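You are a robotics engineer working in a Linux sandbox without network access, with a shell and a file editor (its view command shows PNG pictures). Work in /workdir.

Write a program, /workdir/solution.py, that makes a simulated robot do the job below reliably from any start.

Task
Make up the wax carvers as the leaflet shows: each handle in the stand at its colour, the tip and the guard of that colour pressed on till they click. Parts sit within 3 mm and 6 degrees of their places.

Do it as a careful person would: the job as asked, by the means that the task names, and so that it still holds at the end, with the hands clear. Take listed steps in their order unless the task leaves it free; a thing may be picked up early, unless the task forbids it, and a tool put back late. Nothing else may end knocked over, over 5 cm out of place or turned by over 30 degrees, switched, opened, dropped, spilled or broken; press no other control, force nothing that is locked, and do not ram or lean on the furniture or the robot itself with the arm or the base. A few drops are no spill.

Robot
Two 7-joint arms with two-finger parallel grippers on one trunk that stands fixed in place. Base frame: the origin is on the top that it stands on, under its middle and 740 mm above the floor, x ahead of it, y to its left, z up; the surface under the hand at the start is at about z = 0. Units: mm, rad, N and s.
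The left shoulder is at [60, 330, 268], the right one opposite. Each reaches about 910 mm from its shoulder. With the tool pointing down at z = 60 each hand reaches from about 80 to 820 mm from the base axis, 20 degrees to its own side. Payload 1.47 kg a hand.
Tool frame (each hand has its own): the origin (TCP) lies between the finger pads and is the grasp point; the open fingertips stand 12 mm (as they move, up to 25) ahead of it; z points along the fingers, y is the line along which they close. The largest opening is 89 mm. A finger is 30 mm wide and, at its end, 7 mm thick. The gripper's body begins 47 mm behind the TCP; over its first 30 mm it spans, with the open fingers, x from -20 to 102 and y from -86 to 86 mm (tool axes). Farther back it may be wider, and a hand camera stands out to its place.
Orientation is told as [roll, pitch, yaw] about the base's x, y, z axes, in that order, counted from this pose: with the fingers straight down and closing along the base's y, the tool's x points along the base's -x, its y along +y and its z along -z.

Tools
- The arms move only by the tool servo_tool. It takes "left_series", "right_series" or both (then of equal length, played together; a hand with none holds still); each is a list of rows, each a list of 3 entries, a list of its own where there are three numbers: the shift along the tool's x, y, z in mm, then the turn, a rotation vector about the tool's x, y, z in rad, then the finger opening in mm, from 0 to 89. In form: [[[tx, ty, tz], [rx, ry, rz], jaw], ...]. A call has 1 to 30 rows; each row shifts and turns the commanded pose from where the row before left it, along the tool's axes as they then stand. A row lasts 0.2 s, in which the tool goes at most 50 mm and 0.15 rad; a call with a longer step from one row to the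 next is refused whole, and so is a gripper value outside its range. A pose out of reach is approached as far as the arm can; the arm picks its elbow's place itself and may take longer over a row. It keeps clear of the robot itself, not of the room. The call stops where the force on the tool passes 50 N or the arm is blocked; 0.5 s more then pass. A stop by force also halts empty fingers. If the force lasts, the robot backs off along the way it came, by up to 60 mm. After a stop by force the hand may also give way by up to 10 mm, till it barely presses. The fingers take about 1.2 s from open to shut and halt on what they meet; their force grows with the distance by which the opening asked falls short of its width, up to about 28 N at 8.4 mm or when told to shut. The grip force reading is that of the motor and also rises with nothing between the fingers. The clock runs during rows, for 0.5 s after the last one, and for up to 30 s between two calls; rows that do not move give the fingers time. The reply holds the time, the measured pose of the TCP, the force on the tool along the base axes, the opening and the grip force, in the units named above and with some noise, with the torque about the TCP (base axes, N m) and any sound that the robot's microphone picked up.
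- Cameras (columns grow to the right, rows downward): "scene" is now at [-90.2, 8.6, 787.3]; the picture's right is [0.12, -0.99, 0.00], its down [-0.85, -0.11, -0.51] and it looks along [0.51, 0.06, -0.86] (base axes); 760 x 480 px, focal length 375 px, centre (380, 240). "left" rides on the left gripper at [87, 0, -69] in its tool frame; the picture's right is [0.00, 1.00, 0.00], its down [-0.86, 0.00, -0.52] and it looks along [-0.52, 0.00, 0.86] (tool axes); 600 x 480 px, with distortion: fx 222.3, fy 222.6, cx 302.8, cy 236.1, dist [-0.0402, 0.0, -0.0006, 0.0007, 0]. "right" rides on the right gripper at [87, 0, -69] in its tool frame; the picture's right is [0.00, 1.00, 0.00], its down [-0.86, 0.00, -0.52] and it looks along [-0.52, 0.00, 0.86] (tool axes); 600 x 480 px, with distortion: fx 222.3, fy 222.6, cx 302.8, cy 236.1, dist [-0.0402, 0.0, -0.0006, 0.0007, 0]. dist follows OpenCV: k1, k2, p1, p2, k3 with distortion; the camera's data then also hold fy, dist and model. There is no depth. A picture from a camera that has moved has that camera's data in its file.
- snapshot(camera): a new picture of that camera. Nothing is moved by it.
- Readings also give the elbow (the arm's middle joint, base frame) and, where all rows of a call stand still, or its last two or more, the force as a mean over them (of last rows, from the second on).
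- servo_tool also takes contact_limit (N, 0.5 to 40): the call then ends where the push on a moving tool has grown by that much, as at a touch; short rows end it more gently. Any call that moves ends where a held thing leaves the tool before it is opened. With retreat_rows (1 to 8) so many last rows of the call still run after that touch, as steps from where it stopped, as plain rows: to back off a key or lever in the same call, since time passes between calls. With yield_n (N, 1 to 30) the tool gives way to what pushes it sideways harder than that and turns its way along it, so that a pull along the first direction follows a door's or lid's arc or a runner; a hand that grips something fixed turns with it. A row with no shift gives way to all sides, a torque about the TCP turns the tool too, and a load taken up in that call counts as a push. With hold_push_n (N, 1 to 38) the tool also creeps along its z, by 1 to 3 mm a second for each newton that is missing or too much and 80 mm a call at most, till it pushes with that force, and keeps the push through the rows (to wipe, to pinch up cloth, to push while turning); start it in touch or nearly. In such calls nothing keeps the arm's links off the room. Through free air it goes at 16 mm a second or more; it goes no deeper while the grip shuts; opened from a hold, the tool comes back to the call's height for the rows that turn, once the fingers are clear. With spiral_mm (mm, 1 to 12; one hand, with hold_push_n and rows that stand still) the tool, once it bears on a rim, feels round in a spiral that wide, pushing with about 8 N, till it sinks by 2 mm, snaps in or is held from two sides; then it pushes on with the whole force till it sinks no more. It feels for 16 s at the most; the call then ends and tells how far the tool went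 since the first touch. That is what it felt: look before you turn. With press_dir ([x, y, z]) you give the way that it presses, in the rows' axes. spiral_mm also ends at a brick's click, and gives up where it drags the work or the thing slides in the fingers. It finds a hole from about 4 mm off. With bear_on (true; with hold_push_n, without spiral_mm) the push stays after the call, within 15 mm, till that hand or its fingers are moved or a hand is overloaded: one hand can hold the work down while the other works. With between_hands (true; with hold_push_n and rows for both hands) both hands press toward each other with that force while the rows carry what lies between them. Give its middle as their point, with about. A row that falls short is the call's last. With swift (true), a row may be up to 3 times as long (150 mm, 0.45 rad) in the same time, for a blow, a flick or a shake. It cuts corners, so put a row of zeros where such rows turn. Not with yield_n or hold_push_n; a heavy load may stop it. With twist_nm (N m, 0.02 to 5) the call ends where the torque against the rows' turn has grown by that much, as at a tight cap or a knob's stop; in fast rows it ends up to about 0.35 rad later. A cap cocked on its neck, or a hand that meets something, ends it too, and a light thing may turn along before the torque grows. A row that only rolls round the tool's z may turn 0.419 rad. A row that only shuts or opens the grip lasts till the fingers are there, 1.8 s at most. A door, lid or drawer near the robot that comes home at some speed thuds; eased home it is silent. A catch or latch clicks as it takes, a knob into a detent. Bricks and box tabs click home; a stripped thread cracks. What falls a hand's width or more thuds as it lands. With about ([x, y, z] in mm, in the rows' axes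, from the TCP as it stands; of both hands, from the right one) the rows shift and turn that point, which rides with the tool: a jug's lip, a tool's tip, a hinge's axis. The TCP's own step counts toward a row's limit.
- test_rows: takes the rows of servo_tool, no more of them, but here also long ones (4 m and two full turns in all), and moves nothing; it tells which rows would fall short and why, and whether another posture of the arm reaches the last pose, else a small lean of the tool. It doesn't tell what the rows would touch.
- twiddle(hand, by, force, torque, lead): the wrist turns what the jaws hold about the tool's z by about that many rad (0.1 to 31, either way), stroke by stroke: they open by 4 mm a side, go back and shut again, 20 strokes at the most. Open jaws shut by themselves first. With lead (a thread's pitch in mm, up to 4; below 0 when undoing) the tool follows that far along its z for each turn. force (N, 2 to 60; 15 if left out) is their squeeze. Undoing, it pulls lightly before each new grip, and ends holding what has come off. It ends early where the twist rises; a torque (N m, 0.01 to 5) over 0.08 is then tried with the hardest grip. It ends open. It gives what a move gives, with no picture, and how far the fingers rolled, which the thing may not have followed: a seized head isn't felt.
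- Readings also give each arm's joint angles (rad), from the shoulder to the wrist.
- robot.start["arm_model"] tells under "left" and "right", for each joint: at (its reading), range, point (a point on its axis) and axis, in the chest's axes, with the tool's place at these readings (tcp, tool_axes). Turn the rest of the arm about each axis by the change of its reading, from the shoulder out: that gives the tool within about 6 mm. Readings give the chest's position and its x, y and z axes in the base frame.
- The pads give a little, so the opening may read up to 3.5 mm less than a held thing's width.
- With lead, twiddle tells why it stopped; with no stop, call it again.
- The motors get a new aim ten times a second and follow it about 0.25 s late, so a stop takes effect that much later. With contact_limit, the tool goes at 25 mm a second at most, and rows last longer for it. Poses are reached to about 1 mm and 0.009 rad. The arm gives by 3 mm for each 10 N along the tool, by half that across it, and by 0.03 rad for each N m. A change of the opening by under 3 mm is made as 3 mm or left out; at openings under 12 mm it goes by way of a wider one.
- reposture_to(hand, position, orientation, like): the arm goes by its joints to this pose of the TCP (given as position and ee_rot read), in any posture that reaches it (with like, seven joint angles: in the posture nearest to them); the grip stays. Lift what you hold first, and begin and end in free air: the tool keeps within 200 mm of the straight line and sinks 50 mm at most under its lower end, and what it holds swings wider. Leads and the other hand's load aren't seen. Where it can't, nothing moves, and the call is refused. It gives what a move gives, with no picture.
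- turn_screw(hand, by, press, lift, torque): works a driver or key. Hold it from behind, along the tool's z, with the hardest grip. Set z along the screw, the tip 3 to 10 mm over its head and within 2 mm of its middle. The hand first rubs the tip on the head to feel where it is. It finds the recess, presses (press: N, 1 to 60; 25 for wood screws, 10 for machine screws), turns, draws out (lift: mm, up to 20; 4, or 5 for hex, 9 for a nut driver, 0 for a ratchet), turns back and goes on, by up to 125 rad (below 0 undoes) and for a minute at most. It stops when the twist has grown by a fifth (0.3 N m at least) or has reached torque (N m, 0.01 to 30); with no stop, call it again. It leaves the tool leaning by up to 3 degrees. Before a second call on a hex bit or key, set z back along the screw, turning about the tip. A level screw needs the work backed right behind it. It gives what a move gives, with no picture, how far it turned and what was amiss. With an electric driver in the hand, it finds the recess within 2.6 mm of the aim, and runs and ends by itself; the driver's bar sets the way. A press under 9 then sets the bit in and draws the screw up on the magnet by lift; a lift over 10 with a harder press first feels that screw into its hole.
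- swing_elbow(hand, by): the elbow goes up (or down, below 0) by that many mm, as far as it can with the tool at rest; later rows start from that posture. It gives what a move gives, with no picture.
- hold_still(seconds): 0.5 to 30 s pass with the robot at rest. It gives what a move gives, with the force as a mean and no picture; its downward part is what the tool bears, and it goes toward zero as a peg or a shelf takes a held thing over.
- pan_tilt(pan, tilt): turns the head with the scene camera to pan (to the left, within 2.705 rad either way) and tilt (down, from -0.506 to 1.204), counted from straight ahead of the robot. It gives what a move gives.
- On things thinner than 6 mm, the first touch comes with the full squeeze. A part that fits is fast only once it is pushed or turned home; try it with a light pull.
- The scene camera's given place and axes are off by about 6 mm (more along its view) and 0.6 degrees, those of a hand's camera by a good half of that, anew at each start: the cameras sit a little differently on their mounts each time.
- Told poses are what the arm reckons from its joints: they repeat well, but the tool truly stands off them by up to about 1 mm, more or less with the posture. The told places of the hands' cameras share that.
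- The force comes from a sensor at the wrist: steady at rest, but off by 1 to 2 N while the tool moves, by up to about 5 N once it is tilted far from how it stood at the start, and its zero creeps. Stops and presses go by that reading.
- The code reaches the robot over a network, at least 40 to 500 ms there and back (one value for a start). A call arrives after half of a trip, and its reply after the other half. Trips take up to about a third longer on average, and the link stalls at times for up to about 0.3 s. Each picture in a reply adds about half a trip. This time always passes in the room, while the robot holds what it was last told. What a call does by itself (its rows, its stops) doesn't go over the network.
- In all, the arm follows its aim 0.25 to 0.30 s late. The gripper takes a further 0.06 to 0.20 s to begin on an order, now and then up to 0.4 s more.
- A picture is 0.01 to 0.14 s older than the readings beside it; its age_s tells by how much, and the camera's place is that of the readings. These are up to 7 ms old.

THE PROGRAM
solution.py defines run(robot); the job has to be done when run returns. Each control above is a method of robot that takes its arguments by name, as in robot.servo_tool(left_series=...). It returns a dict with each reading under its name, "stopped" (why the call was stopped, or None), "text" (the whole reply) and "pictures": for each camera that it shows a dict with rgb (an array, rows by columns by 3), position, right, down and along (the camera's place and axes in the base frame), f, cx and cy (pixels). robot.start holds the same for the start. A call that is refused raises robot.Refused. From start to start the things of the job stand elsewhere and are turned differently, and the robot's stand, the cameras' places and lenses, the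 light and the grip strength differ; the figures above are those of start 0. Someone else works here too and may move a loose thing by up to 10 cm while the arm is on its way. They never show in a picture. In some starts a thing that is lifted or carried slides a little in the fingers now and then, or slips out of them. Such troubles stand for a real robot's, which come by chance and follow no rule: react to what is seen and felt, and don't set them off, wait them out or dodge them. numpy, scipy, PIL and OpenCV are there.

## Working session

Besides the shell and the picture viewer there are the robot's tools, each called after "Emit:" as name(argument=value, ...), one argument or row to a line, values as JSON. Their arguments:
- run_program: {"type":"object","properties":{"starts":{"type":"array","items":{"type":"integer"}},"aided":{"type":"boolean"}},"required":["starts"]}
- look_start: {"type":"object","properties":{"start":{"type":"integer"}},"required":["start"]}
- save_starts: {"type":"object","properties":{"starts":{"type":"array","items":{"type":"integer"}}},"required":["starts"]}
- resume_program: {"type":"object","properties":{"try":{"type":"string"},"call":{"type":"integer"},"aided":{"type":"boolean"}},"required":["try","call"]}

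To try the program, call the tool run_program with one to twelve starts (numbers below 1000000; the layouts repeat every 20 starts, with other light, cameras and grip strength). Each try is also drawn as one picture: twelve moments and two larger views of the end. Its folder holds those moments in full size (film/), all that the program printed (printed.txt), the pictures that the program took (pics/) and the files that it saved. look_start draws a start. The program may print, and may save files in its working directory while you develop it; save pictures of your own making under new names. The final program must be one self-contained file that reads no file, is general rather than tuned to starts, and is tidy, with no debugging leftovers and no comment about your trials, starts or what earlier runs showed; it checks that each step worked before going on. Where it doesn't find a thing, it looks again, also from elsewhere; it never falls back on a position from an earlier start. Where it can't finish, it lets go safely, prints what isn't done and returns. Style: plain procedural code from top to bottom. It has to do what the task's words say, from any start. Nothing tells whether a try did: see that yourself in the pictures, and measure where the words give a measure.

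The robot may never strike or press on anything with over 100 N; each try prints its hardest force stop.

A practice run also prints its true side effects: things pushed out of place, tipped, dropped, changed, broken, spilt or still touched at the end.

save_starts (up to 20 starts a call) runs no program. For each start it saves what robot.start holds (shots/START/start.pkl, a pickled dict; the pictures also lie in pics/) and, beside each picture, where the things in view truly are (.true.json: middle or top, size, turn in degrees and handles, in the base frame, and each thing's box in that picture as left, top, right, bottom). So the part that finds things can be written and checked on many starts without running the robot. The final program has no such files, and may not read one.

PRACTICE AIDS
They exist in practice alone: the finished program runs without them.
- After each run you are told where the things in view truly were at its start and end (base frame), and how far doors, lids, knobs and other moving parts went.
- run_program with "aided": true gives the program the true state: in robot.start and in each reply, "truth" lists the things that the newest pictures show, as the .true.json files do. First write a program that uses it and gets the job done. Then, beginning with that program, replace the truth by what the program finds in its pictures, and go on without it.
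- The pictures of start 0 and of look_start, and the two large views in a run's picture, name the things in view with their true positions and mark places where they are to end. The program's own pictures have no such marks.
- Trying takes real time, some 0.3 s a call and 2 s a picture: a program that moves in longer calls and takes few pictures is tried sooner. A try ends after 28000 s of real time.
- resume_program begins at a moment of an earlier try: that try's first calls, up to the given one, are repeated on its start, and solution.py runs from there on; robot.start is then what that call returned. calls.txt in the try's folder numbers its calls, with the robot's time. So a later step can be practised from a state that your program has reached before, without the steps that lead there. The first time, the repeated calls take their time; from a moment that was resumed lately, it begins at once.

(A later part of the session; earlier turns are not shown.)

Emit:
run_program(
  starts=[0,2],
  aided=true,
)

```text
start 0: the program ran to its end; ended at 2313 s after 1359 calls; force stops 0; side effects: none; picture: runs/016_start0/film.png
truly, at the start (base frame, mm): needle carver handle middle [220.0, 273.0, 23.0], turned -104.0 degrees; spoon carver handle middle [245.0, 378.0, 23.0], turned -104.0 degrees; ball carver handle middle [211.0, 238.0, 23.0], turned -104.0 degrees; hook carver handle middle [237.0, 344.0, 23.0], turned -104.0 degrees; loop carver handle middle [228.0, 308.0, 23.0], turned -104.0 degrees; needle tip middle [288.0, -245.0, 36.0], turned -93.0 degrees; tip guard middle [423.0, -148.0, 8.0], turned 97.0 degrees; spoon tip middle [284.0, -325.0, 36.0], turned -93.0 degrees; tip guard middle [406.0, -303.0, 8.0], turned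 120.0 degrees; ball tip middle [292.0, -165.0, 34.0], turned -93.0 degrees; tip guard middle [432.0, -267.0, 8.0], turned 91.0 degrees; hook tip middle [286.0, -285.0, 36.0], turned -93.0 degrees; tip guard middle [454.0, -361.0, 8.0], turned -80.0 degrees; loop tip middle [290.0, -205.0, 36.0], turned -93.0 degrees; tip guard middle [396.0, -102.0, 8.0], turned -112.0 degrees; carver set leaflet middle [567.0, -2.0, 133.0], turned -91.0 degrees
truly, at the end (base frame, mm): needle carver handle middle [245.0, 96.0, 59.0], turned -12.0 degrees; spoon carver handle middle [245.0, 48.0, 59.0], turned -101.0 degrees; ball carver handle middle [245.0, 0.0, 59.0], turned 11.0 degrees; hook carver handle middle [245.0, -48.0, 59.0], turned -9.0 degrees; loop carver handle middle [245.0, -96.0, 59.0], turned 115.0 degrees; needle tip middle [81.0, -9.0, 5.0], turned 36.0 degrees; tip guard middle [423.0, -148.0, 8.0], turned 97.0 degrees; spoon tip middle [245.0, 47.0, 123.0], turned -94.0 degrees; tip guard middle [359.0, 120.0, 32.0], turned 72.0 degrees; ball tip middle [244.0, 0.0, 121.0], turned 14.0 degrees; tip guard middle [244.0, 0.0, 125.0], turned -67.0 degrees; hook tip middle [433.0, -98.0, 5.0], turned 43.0 degrees; tip guard middle [454.0, -361.0, 8.0], turned -80.0 degrees; loop tip middle [362.0, 19.0, 5.0], turned 135.0 degrees; tip guard middle [393.0, -101.0, 8.0], turned 154.0 degrees
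setback with the red tip: it isn't to be seen in its place
setback with the brown tip: the right arm was stopped (right hand): the held thing left the tool; the commanded pose is now the measured one
setback with the yellow tip: it doesn't go in
setback with the yellow tip: it doesn't go in
setback with the yellow tip: the left arm has no clear way up
setback with the yellow tip: it doesn't go in
setback with the yellow tip: the left arm has no clear way up
setback with the yellow tip: the left arm has no clear way up
setback with the yellow tip: the left arm has no clear way up
setback with the blue tip: it isn't to be seen in its place
setback with the blue tip: it isn't to be seen in its place
setback with the blue tip: it hasn't gone all the way home
setback with the blue tip: it isn't to be seen in its place
setback with the brown tip: there is no room to take it
setback with the brown tip: there is no room to take it
setback with the brown tip: there is no room to take it
setback with the brown tip: there is no room to take it
setback with the blue tip: there is no room to take it
setback with the brown tip: there is no room to take it
setback with the blue tip: there is no room to take it
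setback with the brown tip: there is no room to take it
setback with the blue tip: there is no room to take it
setback with the purple guard: its handle isn't to be seen in the stand
setback with the purple guard: its handle isn't to be seen in the stand
setback with the red guard: the fingers didn't get hold of it
setback with the red guard: it is no longer where it was
setback with the red guard: its handle isn't to be seen in the stand
setback with the red guard: its handle isn't to be seen in the stand
setback with the red guard: its handle isn't to be seen in the stand
setback with the purple guard: its handle isn't to be seen in the stand
setback with the purple guard: its handle isn't to be seen in the stand
setback with the purple guard: its handle isn't to be seen in the stand
setback with the purple handle: it is nowhere to be seen
setback with the purple handle: it is nowhere to be seen
setback with the purple handle: it is nowhere to be seen
setback with the purple handle: it is nowhere to be seen
setback with the purple handle: it is nowhere to be seen
setback with the purple handle: it is nowhere to be seen
not done: the purple handle, the brown tip, the yellow tip, the blue tip, the brown guard, the yellow guard, the blue guard, the purple guard

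start 2: the program ran to its end; ended at 2812 s after 1626 calls; force stops 0; side effects: none; picture: runs/016_start2/film.png
truly, at the start (base frame, mm): needle carver handle middle [317.0, 328.0, 23.0], turned -89.0 degrees; spoon carver handle middle [315.0, 436.0, 23.0], turned -89.0 degrees; ball carver handle middle [318.0, 292.0, 23.0], turned -89.0 degrees; hook carver handle middle [316.0, 401.0, 23.0], turned -89.0 degrees; loop carver handle middle [316.0, 364.0, 23.0], turned -89.0 degrees; needle tip middle [231.0, -186.0, 36.0], turned -58.0 degrees; tip guard middle [442.0, -78.0, 8.0], turned 111.0 degrees; spoon tip middle [273.0, -254.0, 36.0], turned -58.0 degrees; tip guard middle [480.0, -281.0, 8.0], turned 19.0 degrees; ball tip middle [189.0, -119.0, 34.0], turned -58.0 degrees; tip guard middle [478.0, -205.0, 8.0], turned -80.0 degrees; hook tip middle [252.0, -220.0, 36.0], turned -58.0 degrees; tip guard middle [462.0, -320.0, 8.0], turned 140.0 degrees; loop tip middle [210.0, -153.0, 36.0], turned -58.0 degrees; tip guard middle [500.0, -174.0, 8.0], turned 106.0 degrees; carver set leaflet middle [571.0, 81.0, 133.0], turned -91.0 degrees
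truly, at the end (base frame, mm): needle carver handle middle [295.0, 146.0, 59.0], turned 11.0 degrees; spoon carver handle middle [295.0, 98.0, 59.0], turned 11.0 degrees; ball carver handle middle [295.0, 50.0, 59.0], turned -1.0 degrees; hook carver handle middle [295.0, 2.0, 59.0], turned 11.0 degrees; loop carver handle middle [295.0, -46.0, 59.0], turned 11.0 degrees; tip guard middle [295.0, 146.0, 125.0], turned -68.0 degrees; spoon tip middle [295.0, 98.0, 123.0], turned -15.0 degrees; tip guard middle [295.0, 98.0, 125.0], turned -91.0 degrees; ball tip middle [295.0, 50.0, 121.0], turned 12.0 degrees; tip guard middle [295.0, 50.0, 125.0], turned -54.0 degrees; hook tip middle [295.0, 2.0, 123.0], turned -58.0 degrees; tip guard middle [181.0, -1.0, 32.0], turned 19.0 degrees; tip guard middle [500.0, -174.0, 8.0], turned 106.0 degrees
the blue tip: the left arm has no clear way up
setback with the yellow tip: the left arm has no clear way up
setback with the purple tip: the left arm has no clear way up
setback with the blue tip: the left arm has no clear way up
setback with the yellow tip: the left arm has no clear way up
setback with the purple tip: the left arm has no clear way up
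setback with the blue tip: the left arm has no clear way up
setback with the yellow tip: the left arm has no clear way up
setback with the purple tip: the left arm has no clear way up
setback with the blue tip: the left arm has no clear way up
setback with the yellow tip: the left arm has no clear way up
setback with the blue guard: its handle isn't to be seen in the stand
setback with the blue guard: its handle isn't to be seen in the stand
setback with the purple guard: its handle isn't to be seen in the stand
setback with the blue guard: the right arm has no clear way up
setback with the brown guard: the right arm has no clear way up
setback with the red guard: its handle isn't to be seen in the stand
setback with the red guard: its handle isn't to be seen in the stand
setback with the red guard: its handle isn't to be seen in the stand
setback with the blue guard: its handle isn't to be seen in the stand
setback with the blue guard: its handle isn't to be seen in the stand
setback with the brown handle: it is no longer where it was
setback with the blue handle: it is nowhere to be seen
setback with the purple handle: it is nowhere to be seen
setback with the blue handle: it is no longer where it was
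setback with the brown handle: it is no longer where it was
setback with the purple handle: it is nowhere to be seen
setback with the brown handle: it is no longer where it was
setback with the blue handle: it is nowhere to be seen
setback with the purple handle: it is nowhere to be seen
setback with the brown handle: it is no longer where it was
setback with the blue handle: it is nowhere to be seen
setback with the purple handle: it is nowhere to be seen
setback with the blue handle: it is no longer where it was
setback with the brown handle: it is no longer where it was
setback with the purple handle: it is nowhere to be seen
setback with the brown handle: it is no longer where it was
setback with the blue handle: it is nowhere to be seen
setback with the purple handle: it is nowhere to be seen
not done: the brown handle, the blue handle, the purple handle, the yellow tip, the yellow guard, the blue guard
```

```bash
cd /workdir; wc -l src/*.py; cat src/10_head.py src/15_parts.py src/20_arm.py
```

```text
   96 src/10_head.py
   49 src/15_parts.py
  124 src/20_arm.py
  182 src/30_move.py
  115 src/40_see.py
  119 src/50_room.py
  228 src/60_find.py
  160 src/70_plan.py
  150 src/80_look.py
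  267 src/85_work.py
  112 src/90_run.py
 1602 total
"""Makes up the wax carvers: handles into the stand, then the tips, then the guards.

Parts that lie are picked from above by one hand and passed to the other, which takes them end on.
Every part is set in with an upright hand, guided by the hand cameras and by touch.
Lengths are in mm and places in the base frame, unless a name or a comment says otherwise.
"""
import cv2
import numpy as np
from scipy import ndimage
from scipy.optimize import least_squares, linear_sum_assignment
from scipy.spatial.transform import Rotation

HANDS = ("left", "right")
OTHER = {"left": "right", "right": "left"}
X, Y, Z = np.eye(3)
TOOL_DOWN = np.diag([-1.0, 1.0, -1.0])
NO_BALLS = np.zeros((0, 4))
DICE = np.random.default_rng(0)

link = {}      # the robot and its newest reply
arms = {}      # for each hand: its model, commanded pose, camera mount and load
world = {}     # what has been found in the room


# ---------------------------------------------------------------- geometry

def unit(v):
    v = np.asarray(v, float)
    return v / np.maximum(np.linalg.norm(v, axis=-1, keepdims=True), 1e-12)


def turn(rotvec):
    return Rotation.from_rotvec(rotvec).as_matrix()


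def turn_between(a, b):
    """Rotation vector that takes the frame a to the frame b, in the base's axes."""
    return Rotation.from_matrix(b @ a.T).as_rotvec()


def heading(angle):
    return np.array([np.cos(angle), np.sin(angle), 0.0])


def frame(x, z):
    """Axes, as columns, with this z and with x as near to the given one as it can be."""
    z = unit(z)
    x = unit(x - z * (x @ z))
    return np.column_stack([x, np.cross(z, x), z])


def across(axis):
    """Two directions square to an axis and to each other."""
    return frame(np.eye(3)[np.argmin(np.abs(axis))], axis).T[:2]


def beads(a, b, radius, step=None):
    """A rod from a to b as a row of balls [x, y, z, radius]."""
    a, b = np.asarray(a, float), np.asarray(b, float)
    count = int(np.ceil(np.linalg.norm(b - a) / (step or 0.8 * radius))) + 1
    return np.column_stack([np.linspace(a, b, count), np.full(count, radius)])


def placed(balls, position, axes):
    return np.column_stack([balls[:, :3] @ axes.T + position, balls[:, 3]])


def specks(points):
    """Each point as a set of one ball without size."""
    return np.insert(np.asarray(points, float), 3, 0, -1)[..., None, :]


def block(middle, angle, length, width, top):
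    """An upright box as its faces [normal, offset]; its length lies along the heading."""
    normals = np.array([heading(angle), -heading(angle), heading(angle + np.pi / 2), -heading(angle + np.pi / 2), Z])
    reach = np.array([length / 2, length / 2, width / 2, width / 2, top])
    return np.column_stack([normals, normals[:, :2] @ np.asarray(middle)[:2] + reach])


def gap_to_solids(balls, solids):
    """Least gap between balls (..., n, 4) and convex solids."""
    gap = np.full(balls.shape[:-2], 1e3)
    for faces in solids:
        outside = (balls[..., :3] @ faces[:, :3].T - faces[:, 3]).max(-1)
        gap = np.minimum(gap, (outside - balls[..., 3]).min(-1))
    return gap


def gap_to_balls(balls, others):
    """Least gap between balls (..., n, 4) and other balls (..., m, 4)."""
    if others.shape[-2] == 0:
        return np.full(balls.shape[:-2], 1e3)
    a, b = balls[..., :3], others[..., :3]
    square = (a * a).sum(-1)[..., :, None] + (b * b).sum(-1)[..., None, :] - 2 * a @ np.swapaxes(b, -1, -2)
    return (np.sqrt(np.maximum(square, 0)) - balls[..., :, None, 3] - others[..., None, :, 3]).min((-1, -2))



# ---------------------------------------------------------------- the parts

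COLOURS = ("red", "brown", "yellow", "blue", "purple")
# Each part as round lengths (from, to, radius, look), counted along its axis from its foot.
SHAPES = {"handle": ((0, 85, 6.5, "paint"), (85, 97, 5.0, "brass")),
          "tip": ((0, 11, 1.5, "steel"), (11, 25, 5.0, "paint"), (25, 43, 1.1, "steel"), (43, 54, 4.0, "blade")),
          "guard": ((0, 34, 8.0, "paint"), (34, 58, 8.0, "clear"), (58, 63, 8.0, "paint"))}
BOARDS = {"tip block": (200, 40, 20), "guard board": (200, 40, 12), "handle rest": (190, 70, 7)}   # length, width, height
STAND_TOP, HOLE_PITCH, DOT_OFFSET = 44.0, 48.0, 18.0
LEAFLET_WIDTH, LEAFLET_HEIGHT, LEAFLET_LEAN = 420.0, 270.0, np.radians(24)


def part_balls(part):
    rods = []
    for low, high, radius, _ in SHAPES[part["kind"]]:
        inset = 0.6 * min(radius, (high - low) / 2)
        rods.append(beads(part["foot"] + (low + inset) * part["axis"], part["foot"] + (high - inset) * part["axis"], radius, max(radius, 4)))
    return np.vstack(rods)


def painted_length(part):
    return next(length[:3] for length in SHAPES[part["kind"]] if length[3] == "paint")


def middle_of(thing):
    """The middle of a part's main painted length, or of a board's underside."""
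    return thing["foot"] + thing["axis"] * (0 if thing["kind"] in BOARDS else np.mean(painted_length(thing)[:2]))


def board_solids(board):
    """A board with its ribs or pegs; a board's axis lies along its length."""
    angle, aside = np.arctan2(board["axis"][1], board["axis"][0]), np.cross(Z, board["axis"])
    solids = [block(board["foot"], angle, *BOARDS[board["kind"]])]
    if board["kind"] == "handle rest":
        solids += [block(board["foot"] + side * aside, angle, 190, 8, 22) for side in (-25, 25)]
    if board["kind"] == "guard board":
        solids += [block(board["foot"] + along * board["axis"], angle, 9, 9, 28) for along in range(-80, 81, 40)]
    return solids


def solids():
    return list(world["solids"].values()) + [solid for board in world["boards"].values() for solid in board_solids(board)]


def resting_parts(but=None):
    """The parts whose places are known and that no hand holds."""
    return [part for part in world["parts"].values() if part is not but and "foot" in part and "hand" not in part]

# ---------------------------------------------------------------- the robot's shape and postures

# Rods (joints before it, one end, other end, radius) of the left arm with all joints at zero, from its shoulder.
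ARM_RODS = [(0, (0, 0, -240), (0, 0, -110), 48), (1, (0, 0, -100), (0, 15, 0), 50),
            (2, (0, 0, 0), (0, -85, 0), 48), (2, (0, -85, 0), (0, -85, 125), 48), (2, (0, -85, 125), (0, 0, 125), 48),
            (3, (0, 0, 150), (10, -10, 290), 48), (3, (10, -10, 290), (52, 0, 293), 48),
            (4, (52, 0, 293), (52, 75, 293), 45), (4, (52, 75, 293), (-25, 75, 400), 42),
            (4, (-25, 75, 400), (-25, 0, 400), 42), (4, (-25, 0, 400), (-25, 0, 520), 42),
            (5, (-25, 0, 520), (-25, 55, 635), 40), (6, (-25, 0, 635), (-101, 0, 625), 44),
            (6, (-101, 0, 625), (-101, 0, 710), 42)]
CAMERA_POST = np.vstack([beads((0, 0, 110), (-150, 0, 720), 28), beads((0, 0, 0), (0, 0, 50), 50)]
                        + [beads((-100, side, 97), (62, side, 97), 17) for side in (-20, 0, 20)])
# The gripper's body with its camera, in the tool's axes.
PALM = np.vstack([beads((x, -40, -59), (x, 40, -59), 13) for x in (-11, 11)]
                 + [beads((0, -24, z), (0, 24, z), radius) for z, radius in ((-80, 31), (-105, 35), (-130, 38))]
                 + [beads((40, 0, -120), (85, 0, -90), 9), beads((95, -4, -83), (95, 4, -83), 20), beads((-40, 0, -92), (-40, 0, -112), 23)])


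def finger_balls(jaw):
    """The two fingers and their links, in the tool's axes."""
    half, back = jaw / 2, 13 * (jaw / 89) ** 2.5
    rods = [beads((-11.5, half + 3.5, z - back), (11.5, half + 3.5, z - back), 3.5, 4) for z in (21.5, 16.5)]
    rods += [beads((-9, half + 6.5, z - back), (9, half + 6.5, z - back), 6.5, 6) for z in (9, 0, -9)]
    rods += [beads((x, half + 13, -20 - back), (x, 0.4 * half + 16, -44), 9) for x in (-6, 6)]
    rods.append(beads((0, half + 15, -22 - back), (0, 0.85 * half + 45, -44 - 2 * back), 8))
    one = np.vstack(rods)
    return np.vstack([one, one * [1, -1, 1, 1]])


def read_arm_model(hand):
    """Turns the told joint axes back to the zero posture, from which all others are reckoned."""
    start = link["robot"].start
    told = start["arm_model"][hand]
    axes, shift = np.eye(3), np.array([0, 0, start["chest position"][2]], float)
    points, directions = [], []
    for point, axis, angle in zip(told["point"], told["axis"], told["at"]):
        points.append(axes @ point + shift)
        directions.append(np.round(axes @ axis))
        undo = turn(-angle * unit(axes @ axis))
        axes, shift = undo @ axes, undo @ (shift - points[-1]) + points[-1]
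    mirror = np.array([1, np.sign(points[0][1]), 1])
    rods = [beads(points[0] + mirror * a, points[0] + mirror * b, radius, radius) for _, a, b, radius in ARM_RODS]
    arms[hand] = {"points": np.array(points), "directions": np.array(directions), "range": np.array(told["range"]),
                  "tcp": axes @ told["tcp"] + shift, "tool": np.round(axes @ np.array(told["tool_axes"]).T),
                  "balls": np.vstack(rods), "owner": np.repeat([rod[0] for rod in ARM_RODS], [len(r) for r in rods]),
                  "load": NO_BALLS, "trail": []}


def link_frames(hand, postures):
    """How each link is turned and shifted from the zero posture; postures has a row of seven angles each."""
    arm = arms[hand]
    axes, shifts = [np.tile(np.eye(3), (len(postures), 1, 1))], [np.zeros((len(postures), 3))]
    for point, direction, angles in zip(arm["points"], arm["directions"], np.transpose(postures)):
        axes.append(axes[-1] @ turn(angles[:, None] * direction))
        shifts.append(shifts[-1] + (axes[-2] - axes[-1]) @ point)
    return np.stack(axes, 1), np.stack(shifts, 1)


def postures_for(hand, position, axes):
    """The family of postures that give a tool pose, taken along the last joint's angle."""
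    arm = arms[hand]
    shoulder, sense = arm["points"][0], arm["directions"][0, 2]
    upper, fore = arm["points"][3] - shoulder, arm["points"][5] - arm["points"][3]
    q7 = np.arange(-2.95, 2.96, 0.04)
    wrist_axes = axes @ arm["tool"].T @ turn(-sense * q7[:, None] * Z)
    reach = position - wrist_axes @ (arm["tcp"] - arm["points"][5]) - shoulder
    bend = ((reach ** 2).sum(1) - upper @ upper - fore @ fore) / (2 * np.linalg.norm(upper) * np.linalg.norm(fore))
    q4 = np.arccos(np.clip(bend, -1, 1)) + np.arctan2(upper[0], upper[2]) - np.arctan2(fore[0], fore[2])
    elbow = turn(q4[:, None] * Y)
    line, line_zero, hinge = unit(reach), unit(upper + elbow @ fore), wrist_axes @ Y
    along = (line_zero * (elbow @ Z)).sum(1)
    side_zero = unit(elbow @ Z - along[:, None] * line_zero)
    tip = (line * hinge).sum(1)
    first = unit(hinge - tip[:, None] * line)
    share = -along * tip / np.sqrt(np.maximum((1 - along ** 2) * (1 - tip ** 2), 1e-12))
    solved = (np.abs(bend) < 0.995) & (np.abs(share) < 1)
    found = []
    for sign in (1, -1):
        side = share[:, None] * first + sign * np.sqrt(np.maximum(1 - share ** 2, 0))[:, None] * np.cross(line, first)
        ball = np.stack([line, side, np.cross(line, side)], 2) @ np.stack([line_zero, side_zero, np.cross(line_zero, side_zero)], 1)
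        rest = np.swapaxes(ball @ elbow, 1, 2) @ wrist_axes
        q5, q6 = sense * np.arctan2(-rest[:, 0, 1], rest[:, 1, 1]), np.arctan2(-rest[:, 2, 0], rest[:, 2, 2])
        for flip in (1, -1):
            q1 = sense * np.arctan2(flip * ball[:, 1, 2], flip * ball[:, 0, 2])
            q2 = flip * np.arccos(np.clip(ball[:, 2, 2], -1, 1))
            q3 = sense * np.arctan2(flip * ball[:, 2, 1], -flip * ball[:, 2, 0])
            found.append(np.column_stack([q1, q2, q3, q4, q5, q6, q7])[solved])
    found = np.vstack(found)
    return found[within_range(hand, found) & (np.abs(found[:, [0, 2, 4]]) < [2.3, 1.5, 1.7]).all(1) & (found[:, 1] < 1.35)]


def within_range(hand, postures, margin=0.07):
    limits = arms[hand]["range"]
    return ((postures > limits[:, 0] + margin) & (postures < limits[:, 1] - margin)).all(1)


def follow(hand, posture, position, axes):
    """The postures that the arm passes on a straight move of its tool; None if it can't get there."""
    arm, passed = arms[hand], [np.array(posture, float)]
    for _ in range(120):
        turns, shifts = (part[0] for part in link_frames(hand, passed[-1][None]))
        tcp = turns[7] @ arm["tcp"] + shifts[7]
        error = np.r_[(position - tcp) / 200, turn_between(turns[7] @ arm["tool"], axes)]
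        if np.linalg.norm(error) < 0.004:
            return np.array(passed) if within_range(hand, np.array(passed), 0.03).all() else None
        directions = np.einsum("nij,nj->ni", turns[:7], arm["directions"])
        levers = tcp - np.einsum("nij,nj->ni", turns[:7], arm["points"]) - shifts[:7]
        jacobian = np.vstack([np.cross(directions, levers).T / 200, directions.T])
        step = jacobian.T @ np.linalg.solve(jacobian @ jacobian.T + 1e-4 * np.eye(6), error)
        passed.append(passed[-1] + step * min(1, 0.08 / np.abs(step).max()))
    return None


def arm_balls(hand, postures, jaw):
    """The balls of the arm's links, and those of its hand with the load, in each posture."""
    arm = arms[hand]
    turns, shifts = link_frames(hand, postures)
    links = np.einsum("nkij,kj->nki", turns[:, arm["owner"]], arm["balls"][:, :3]) + shifts[:, arm["owner"]]
    gripper = placed(np.vstack([PALM, finger_balls(jaw)[::3], arm["load"]]), arm["tcp"], arm["tool"])
    carried = gripper[:, :3] @ np.swapaxes(turns[:, 7], 1, 2) + shifts[:, 7, None]
    return tuple(np.concatenate([centres, np.broadcast_to(radii[:, None], centres.shape[:2] + (1,))], 2)
                 for centres, radii in ((links, arm["balls"][:, 3]), (carried, gripper[:, 3])))
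```

```bash
cd /workdir; cat src/30_move.py src/40_see.py
```

```text
# ---------------------------------------------------------------- planning and making moves

PARKED = np.array([-0.1, -0.55, 0, 1.75, 0, 1.9, 0])


def command(name, **arguments):
    """Calls the robot; keeps its readings and whether it heard a click."""
    reply = getattr(link["robot"], name)(**arguments)
    if "left_position" in reply:
        link["reply"] = reply
    link["clicked"] |= any("snap" in line or "click" in line for line in reply["text"].splitlines() if line.startswith("heard"))
    return reply


def measured_pose(hand):
    reply = link["reply"]
    return np.array(reply[hand + "_position"], float), Rotation.from_euler("xyz", reply[hand + "_ee_rot"]).as_matrix() @ TOOL_DOWN


def posture(hand):
    return np.array(link["reply"][hand + "_joint angles"], float)


def pose_of(hand, angles):
    turns, shifts = link_frames(hand, np.array([angles]))
    return turns[0, 7] @ arms[hand]["tcp"] + shifts[0, 7], turns[0, 7] @ arms[hand]["tool"]


def thing_gap(balls, but=None):
    """Least gap between balls (..., n, 4) and the room with everything in it, but for one part."""
    return np.minimum(gap_to_solids(balls, solids()), gap_to_balls(balls, np.vstack([NO_BALLS, *map(part_balls, resting_parts(but))])))


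def bulk(hand, angles):
    """The balls of an arm in a posture, without its fingers and load."""
    links, gripper = arm_balls(hand, np.array([angles]), 0)
    return np.vstack([links[0], gripper[0, :len(PALM)]])


def body_gap(hand, postures, jaw, other=None):
    """Least gap of an arm to the room and to the rest of the robot; the hand's gap to the things is left out."""
    links, gripper = arm_balls(hand, postures, jaw)
    owner = arms[hand]["owner"]
    rest = other if other is not None else np.hstack(arm_balls(OTHER[hand], posture(OTHER[hand])[None], arms[OTHER[hand]]["jaw"]))[0]
    swinging = np.concatenate([links[:, owner >= 2], gripper], 1)
    outer = np.concatenate([links[:, owner >= 5], gripper], 1)
    return np.minimum.reduce([thing_gap(links[:, owner >= 2]), gap_to_balls(swinging, CAMERA_POST),
                              gap_to_balls(swinging, rest), gap_to_balls(outer, links[:, owner <= 2])])


def plan_posture(hand, poses, jaw=None, other=None, least=8.0):
    """A posture at the first pose from which straight moves lead clear through all the others; else None."""
    jaw = arms[hand]["jaw"] if jaw is None else jaw
    options = postures_for(hand, *poses[-1])
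    if len(options) == 0:
        return None
    options = options[::1 + len(options) // 50]
    gaps = body_gap(hand, options, jaw, other)
    cost = (np.maximum(45 - gaps, 0) / 15) ** 2 + 0.5 * (options[:, [2, 4]] ** 2).sum(1) + 0.1 * np.abs(options - posture(hand)).sum(1)
    cost += 20 * np.maximum(options[:, 3] - 2.98, 0) + 2 * np.maximum(0.35 - np.abs(options[:, 5]), 0)
    for index in [i for i in np.argsort(cost) if gaps[i] > least][:12:2]:
        passed = options[index][None]
        for pose in poses[-2::-1]:
            onward = follow(hand, passed[-1], *pose)
            if onward is None:
                break
            passed = np.vstack([passed, onward])
        else:
            if body_gap(hand, passed, jaw, other).min() > least and within_range(hand, passed[-1:])[0]:
                return passed[-1]
    return None


def sweep_is_clear(hand, a, b):
    """Whether the way by the joints from a to b leaves room enough; near its ends, no more is asked for than there is."""
    span = np.abs(b - a).max()
    share = np.linspace(0, 1, int(span / 0.07) + 3)
    postures, jaw = a + share[:, None] * (b - a), arms[hand]["jaw"]
    gaps = np.minimum(body_gap(hand, postures, jaw), thing_gap(arm_balls(hand, postures, jaw)[1]))
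    asked = np.minimum(np.minimum(gaps[0] + 12 * span * share, gaps[-1] + 12 * span * (1 - share)) - 2, 20)
    return gaps[-1] > 3 and (gaps >= asked).all()


def route(hand, goal):
    """Postures to pass on the way to the goal posture, or None."""
    start = posture(hand)
    if sweep_is_clear(hand, start, goal):
        return [goal]
    raised = [follow(hand, end, pose_of(hand, end)[0] + rise * Z, pose_of(hand, end)[1]) for rise in (50, 120) for end in (start, goal)]
    vias = [passed[-1] for passed in raised if passed is not None] + arms[hand]["trail"][-4:]
    vias += [np.array([swing, lean, 0, bend, 0, np.pi - lean - bend, (start[6] + goal[6]) / 2])
             for swing in ((start[0] + goal[0]) / 2, start[0], goal[0], 0.0) for lean, bend in ((-0.5, 2.0), (-0.7, 2.3), (-0.2, 1.6), (-0.7, 1.6))]
    vias += list(start + DICE.uniform(0, 1, (40, 7)) * (goal - start) + DICE.normal(0, 0.25, (40, 7)))
    vias, jaw = np.array(vias), arms[hand]["jaw"]
    vias = vias[within_range(hand, vias) & (np.minimum(body_gap(hand, vias, jaw), thing_gap(arm_balls(hand, vias, jaw)[1])) > 22)]
    vias = vias[np.argsort(np.linalg.norm(vias - start, axis=1) + np.linalg.norm(vias - goal, axis=1))]
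    outs, ins = [], []
    for via in vias:
        leaves, arrives = sweep_is_clear(hand, start, via), sweep_is_clear(hand, via, goal)
        if leaves and arrives:
            return [via, goal]
        outs, ins = outs + [via] * bool(leaves), ins + [via] * bool(arrives)
    return next(([a, b, goal] for a in outs[:6] for b in ins[:6] if sweep_is_clear(hand, a, b)), None)


def go_to_posture(hand, goal):
    """Returns whether the arm found a clear way there."""
    way = None if goal is None else route(hand, goal)
    if way is None:
        return False
    refusals = 0
    while way:
        position, axes = pose_of(hand, way[0])
        try:
            reply = command("reposture_to", hand=hand, position=position.tolist(), like=way[0].tolist(),
                            orientation=Rotation.from_matrix(axes @ TOOL_DOWN).as_euler("xyz").tolist())
        except link["robot"].Refused:
            refusals += 1
            if refusals > 5:
                return False
            if refusals % 2 == 0:
                way.insert(0, (posture(hand) + way[0]) / 2)
            continue
        arms[hand]["trail"].append(way.pop(0))
        arms[hand].update(parked=False, aim=measured_pose(hand) if reply["stopped"] else (position, axes))
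        if reply["stopped"]:
            raise RuntimeError(f"the {hand} arm was {reply['stopped']}")
    return True


def travel(hand, poses):
    """Goes to the first pose, in a posture from which straight moves lead on through the others. Returns whether it could."""
    return go_to_posture(hand, plan_posture(hand, poses))


def park(hand):
    """Raises an arm on its own side, out of the other's way and out of the head camera's view."""
    if not arms[hand].get("parked"):
        if not go_to_posture(hand, PARKED):
            raise RuntimeError(f"the {hand} arm has no clear way up")
        arms[hand]["parked"] = True


def outward(hand, place):
    """The heading from an arm's foot to a place."""
    return np.arctan2(*(place - arms[hand]["points"][0])[1::-1])


def hand_balls(hand, pose, jaw=None):
    return placed(np.vstack([PALM, finger_balls(arms[hand]["jaw"] if jaw is None else jaw), arms[hand]["load"]]), *pose)


def rows_between(start, goal, jaw, step):
    (position, axes), (target, target_axes) = start, goal
    rotvec = axes.T @ turn_between(axes, target_axes)
    count = int(np.ceil(max(np.linalg.norm(target - position) / step, np.linalg.norm(rotvec) / 0.12, 1)))
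    return [[((axes @ turn(rotvec * i / count)).T @ (target - position) / count).tolist(), (rotvec / count).tolist(), float(jaw)]
            for i in range(count)]


def glide(hand, position, axes=None, step=30.0, **options):
    """Moves the tool in a straight line. Returns why it stopped short, or None; a stop is a failure unless it was asked for."""
    arm = arms[hand]
    goal = (np.asarray(position, float), arm["aim"][1] if axes is None else axes)
    rows = rows_between(arm["aim"], goal, arm["jaw"], step)
    arm["parked"] = False
    for first in range(0, len(rows), 30):
        reply = command("servo_tool", **{hand + "_series": rows[first:first + 30]}, **options)
        if reply["stopped"]:
            arm["aim"] = measured_pose(hand)
            if not options:
                raise RuntimeError(f"the {hand} hand was {reply['stopped']}")
            return reply["stopped"]
    arm["aim"] = goal
    return None


def set_jaw(hand, jaw):
    arms[hand]["jaw"] = float(jaw)
    return command("servo_tool", **{hand + "_series": [[[0, 0, 0], [0, 0, 0], float(jaw)]]})[hand + "_width"]



# ---------------------------------------------------------------- pictures

TABLE_TINT = np.array([-0.15, 0.0, -0.34])   # log of the table's colour against its green
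CAMERA_AT, CAMERA_AIM = np.array([87.0, 0.0, -69.0]), np.array([-0.37, 0.0, 0.93])   # in the tool's axes; the aim clears the fingers
# Hue in linear light (degrees), how far from it still counts, and the least saturation. Light off the wood warms yellow to amber.
LOOKS = {"red": (1, 6.5, 0.3), "brown": (13, 6, 0.33), "wood": (26.5, 7, 0.33), "yellow": (37, 5.5, 0.66), "amber": (31, 6, 0.79),
         "brass": (34, 9, 0.66), "table": (100, 42, 0.13), "blue": (222, 22, 0.27), "purple": (290, 42, 0.25)}


def develop(camera, picture):
    """A picture with its colours balanced on the table and its camera's place corrected."""
    rgb = cv2.GaussianBlur(picture["rgb"].astype(np.float32), (0, 0), 0.6) + 1
    tint = np.log(rgb[::4, ::4] / rgb[::4, ::4, 1:2]).reshape(-1, 3)
    table = (tint[:, 0] < 0) & (tint[:, 2] < -0.15) & (tint.sum(1) < -0.3) & (rgb[::4, ::4, 1].ravel() > 50)
    if table.mean() > 0.1:
        world["casts"].setdefault(camera, []).append(TABLE_TINT - np.median(tint[table], axis=0))
    rgb *= np.exp(np.median(world["casts"].get(camera, [np.zeros(3)]), axis=0))
    view = {"camera": camera, "rgb": rgb, "shares": {}, "lens": np.array(picture.get("dist", np.zeros(5)), float),
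            "hue": cv2.cvtColor((rgb / 255) ** 2.2 * 255, cv2.COLOR_RGB2HSV)[..., 0], "saturation": 1 - rgb.min(2) / rgb.max(2),
            "matrix": np.array([[picture["f"], 0, picture["cx"]], [0, picture.get("fy", picture["f"]), picture["cy"]], [0, 0, 1]]),
            "told": (np.array(picture["position"], float),
                     Rotation.from_matrix(np.column_stack([picture[k] for k in ("right", "down", "along")])).as_matrix())}
    return remounted(view, world["mounts"].get(camera, np.zeros(6)))


def remounted(view, mount):
    """The view with its camera shifted and turned on its mount (in the camera's own axes)."""
    position, axes = view["told"]
    return dict(view, position=position + axes @ mount[:3], axes=axes @ turn(mount[3:]))


def snap(camera):
    return develop(camera, command("snapshot", camera=camera)["pictures"][camera])


def look_at(hand, place, distance, swing=0.0, lean=0.0):
    """A hand's picture of a place, or None. At no swing the camera is on the far side; with lean it looks more steeply down."""
    for further, change in [(further, change) for change in (0, 0.4, -0.4, 0.9, -0.9, 1.5, -1.5) for further in (0, 50, 110)]:
        for slant in (lean, 0.0, -0.35):
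            axes = frame(heading(outward(hand, place) + swing + change), -Z) @ turn(slant * Y)
            pose = (place - axes @ ((distance + further) * CAMERA_AIM + CAMERA_AT), axes)
            if thing_gap(hand_balls(hand, pose)) > 22 and travel(hand, [pose]):
                return snap(hand)
    return None


def share(view, look):
    """For each pixel, from 0 to 1, how well it has that look."""
    if look not in view["shares"]:
        hue, spread, least = LOOKS[look]
        off = ((view["hue"] - hue + 180) % 360 - 180) / spread
        match = np.clip(2.5 - 2 * np.abs(off), 0, 1) * np.clip((view["saturation"] - least) / 0.12 + 0.5, 0, 1) * np.clip(view["rgb"].max(2) / 10 - 1.2, 0, 1)
        view["shares"][look] = np.maximum(match, share(view, "amber")) if look == "yellow" else match
    return view["shares"][look]


def project(view, points):
    """Pixels of points; those behind the camera or far beside it land outside the picture."""
    local = (np.asarray(points, float) - view["position"]) @ view["axes"]
    depth = np.maximum(local[..., 2], np.hypot(local[..., 0], local[..., 1]) / 2.4 + 1e-6)
    x, y = local[..., 0] / depth, local[..., 1] / depth
    k1, k2, p1, p2, k3 = view["lens"]
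    r2 = x * x + y * y
    gain = 1 + r2 * (k1 + r2 * (k2 + r2 * k3))
    bent = np.stack([x * gain + 2 * p1 * x * y + p2 * (r2 + 2 * x * x), y * gain + p1 * (r2 + 2 * y * y) + 2 * p2 * x * y], -1)
    return bent * np.diag(view["matrix"])[:2] + view["matrix"][:2, 2]


def in_picture(view, points, margin=3):
    pixels = project(view, points)
    return ((pixels > margin) & (pixels < np.array(view["rgb"].shape[1::-1]) - margin)).all(-1)


def sight_lines(view, pixels):
    flat = cv2.undistortPoints(np.ascontiguousarray(pixels, float).reshape(-1, 1, 2), view["matrix"], view["lens"])[:, 0]
    return unit(np.column_stack([flat, np.ones(len(flat))]) @ view["axes"].T)


def on_level(view, pixels, z):
    """Where the sight lines through pixels meet a level plane."""
    lines = sight_lines(view, pixels)
    return view["position"] + lines * (z - view["position"][2]) / np.minimum(lines[:, 2:], -1e-3)


def sample(view, image, points):
    """An image of the view's size, read where it shows a table of points (rows, columns, 3)."""
    return cv2.remap(image, project(view, points).astype(np.float32), None, cv2.INTER_LINEAR)


def level_grid(middle, reach, z, cell):
    """Points on a level plane round a middle; rows go along x and columns along y."""
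    x, y = (middle[i] + cell * np.arange(-int(side / cell), int(side / cell) + 1) for i, side in enumerate(np.broadcast_to(reach, 2)))
    return np.stack(np.broadcast_arrays(x[:, None], y[None], float(z)), -1)


def best_match(evidence, grid, angles, reach, pattern, favour=0.0):
    """Slides and turns a pattern(along, aside) of weights over a level map; returns the best score, place and angle."""
    offsets = level_grid((0, 0), reach, 0, grid[1, 0, 0] - grid[0, 0, 0])
    best = (-np.inf, None, None)
    for angle in angles:
        weights = pattern(offsets @ heading(angle), offsets @ heading(angle + np.pi / 2))
        weights = weights / np.where(weights > 0, weights[weights > 0].sum(), -weights[weights < 0].sum())
        scores = cv2.filter2D(evidence.astype(np.float32), -1, weights.astype(np.float32), borderType=cv2.BORDER_CONSTANT) + favour
        if scores.max() > best[0]:
            best = (scores.max(), grid[np.unravel_index(scores.argmax(), scores.shape)], angle)
    return best


def slab_pattern(length, width, rim):
    def pattern(along, aside):
        outside = np.maximum(np.abs(along) - length / 2, np.abs(aside) - width / 2)
        return np.clip(-outside, -1, 1) * (outside < rim)
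    return pattern
```

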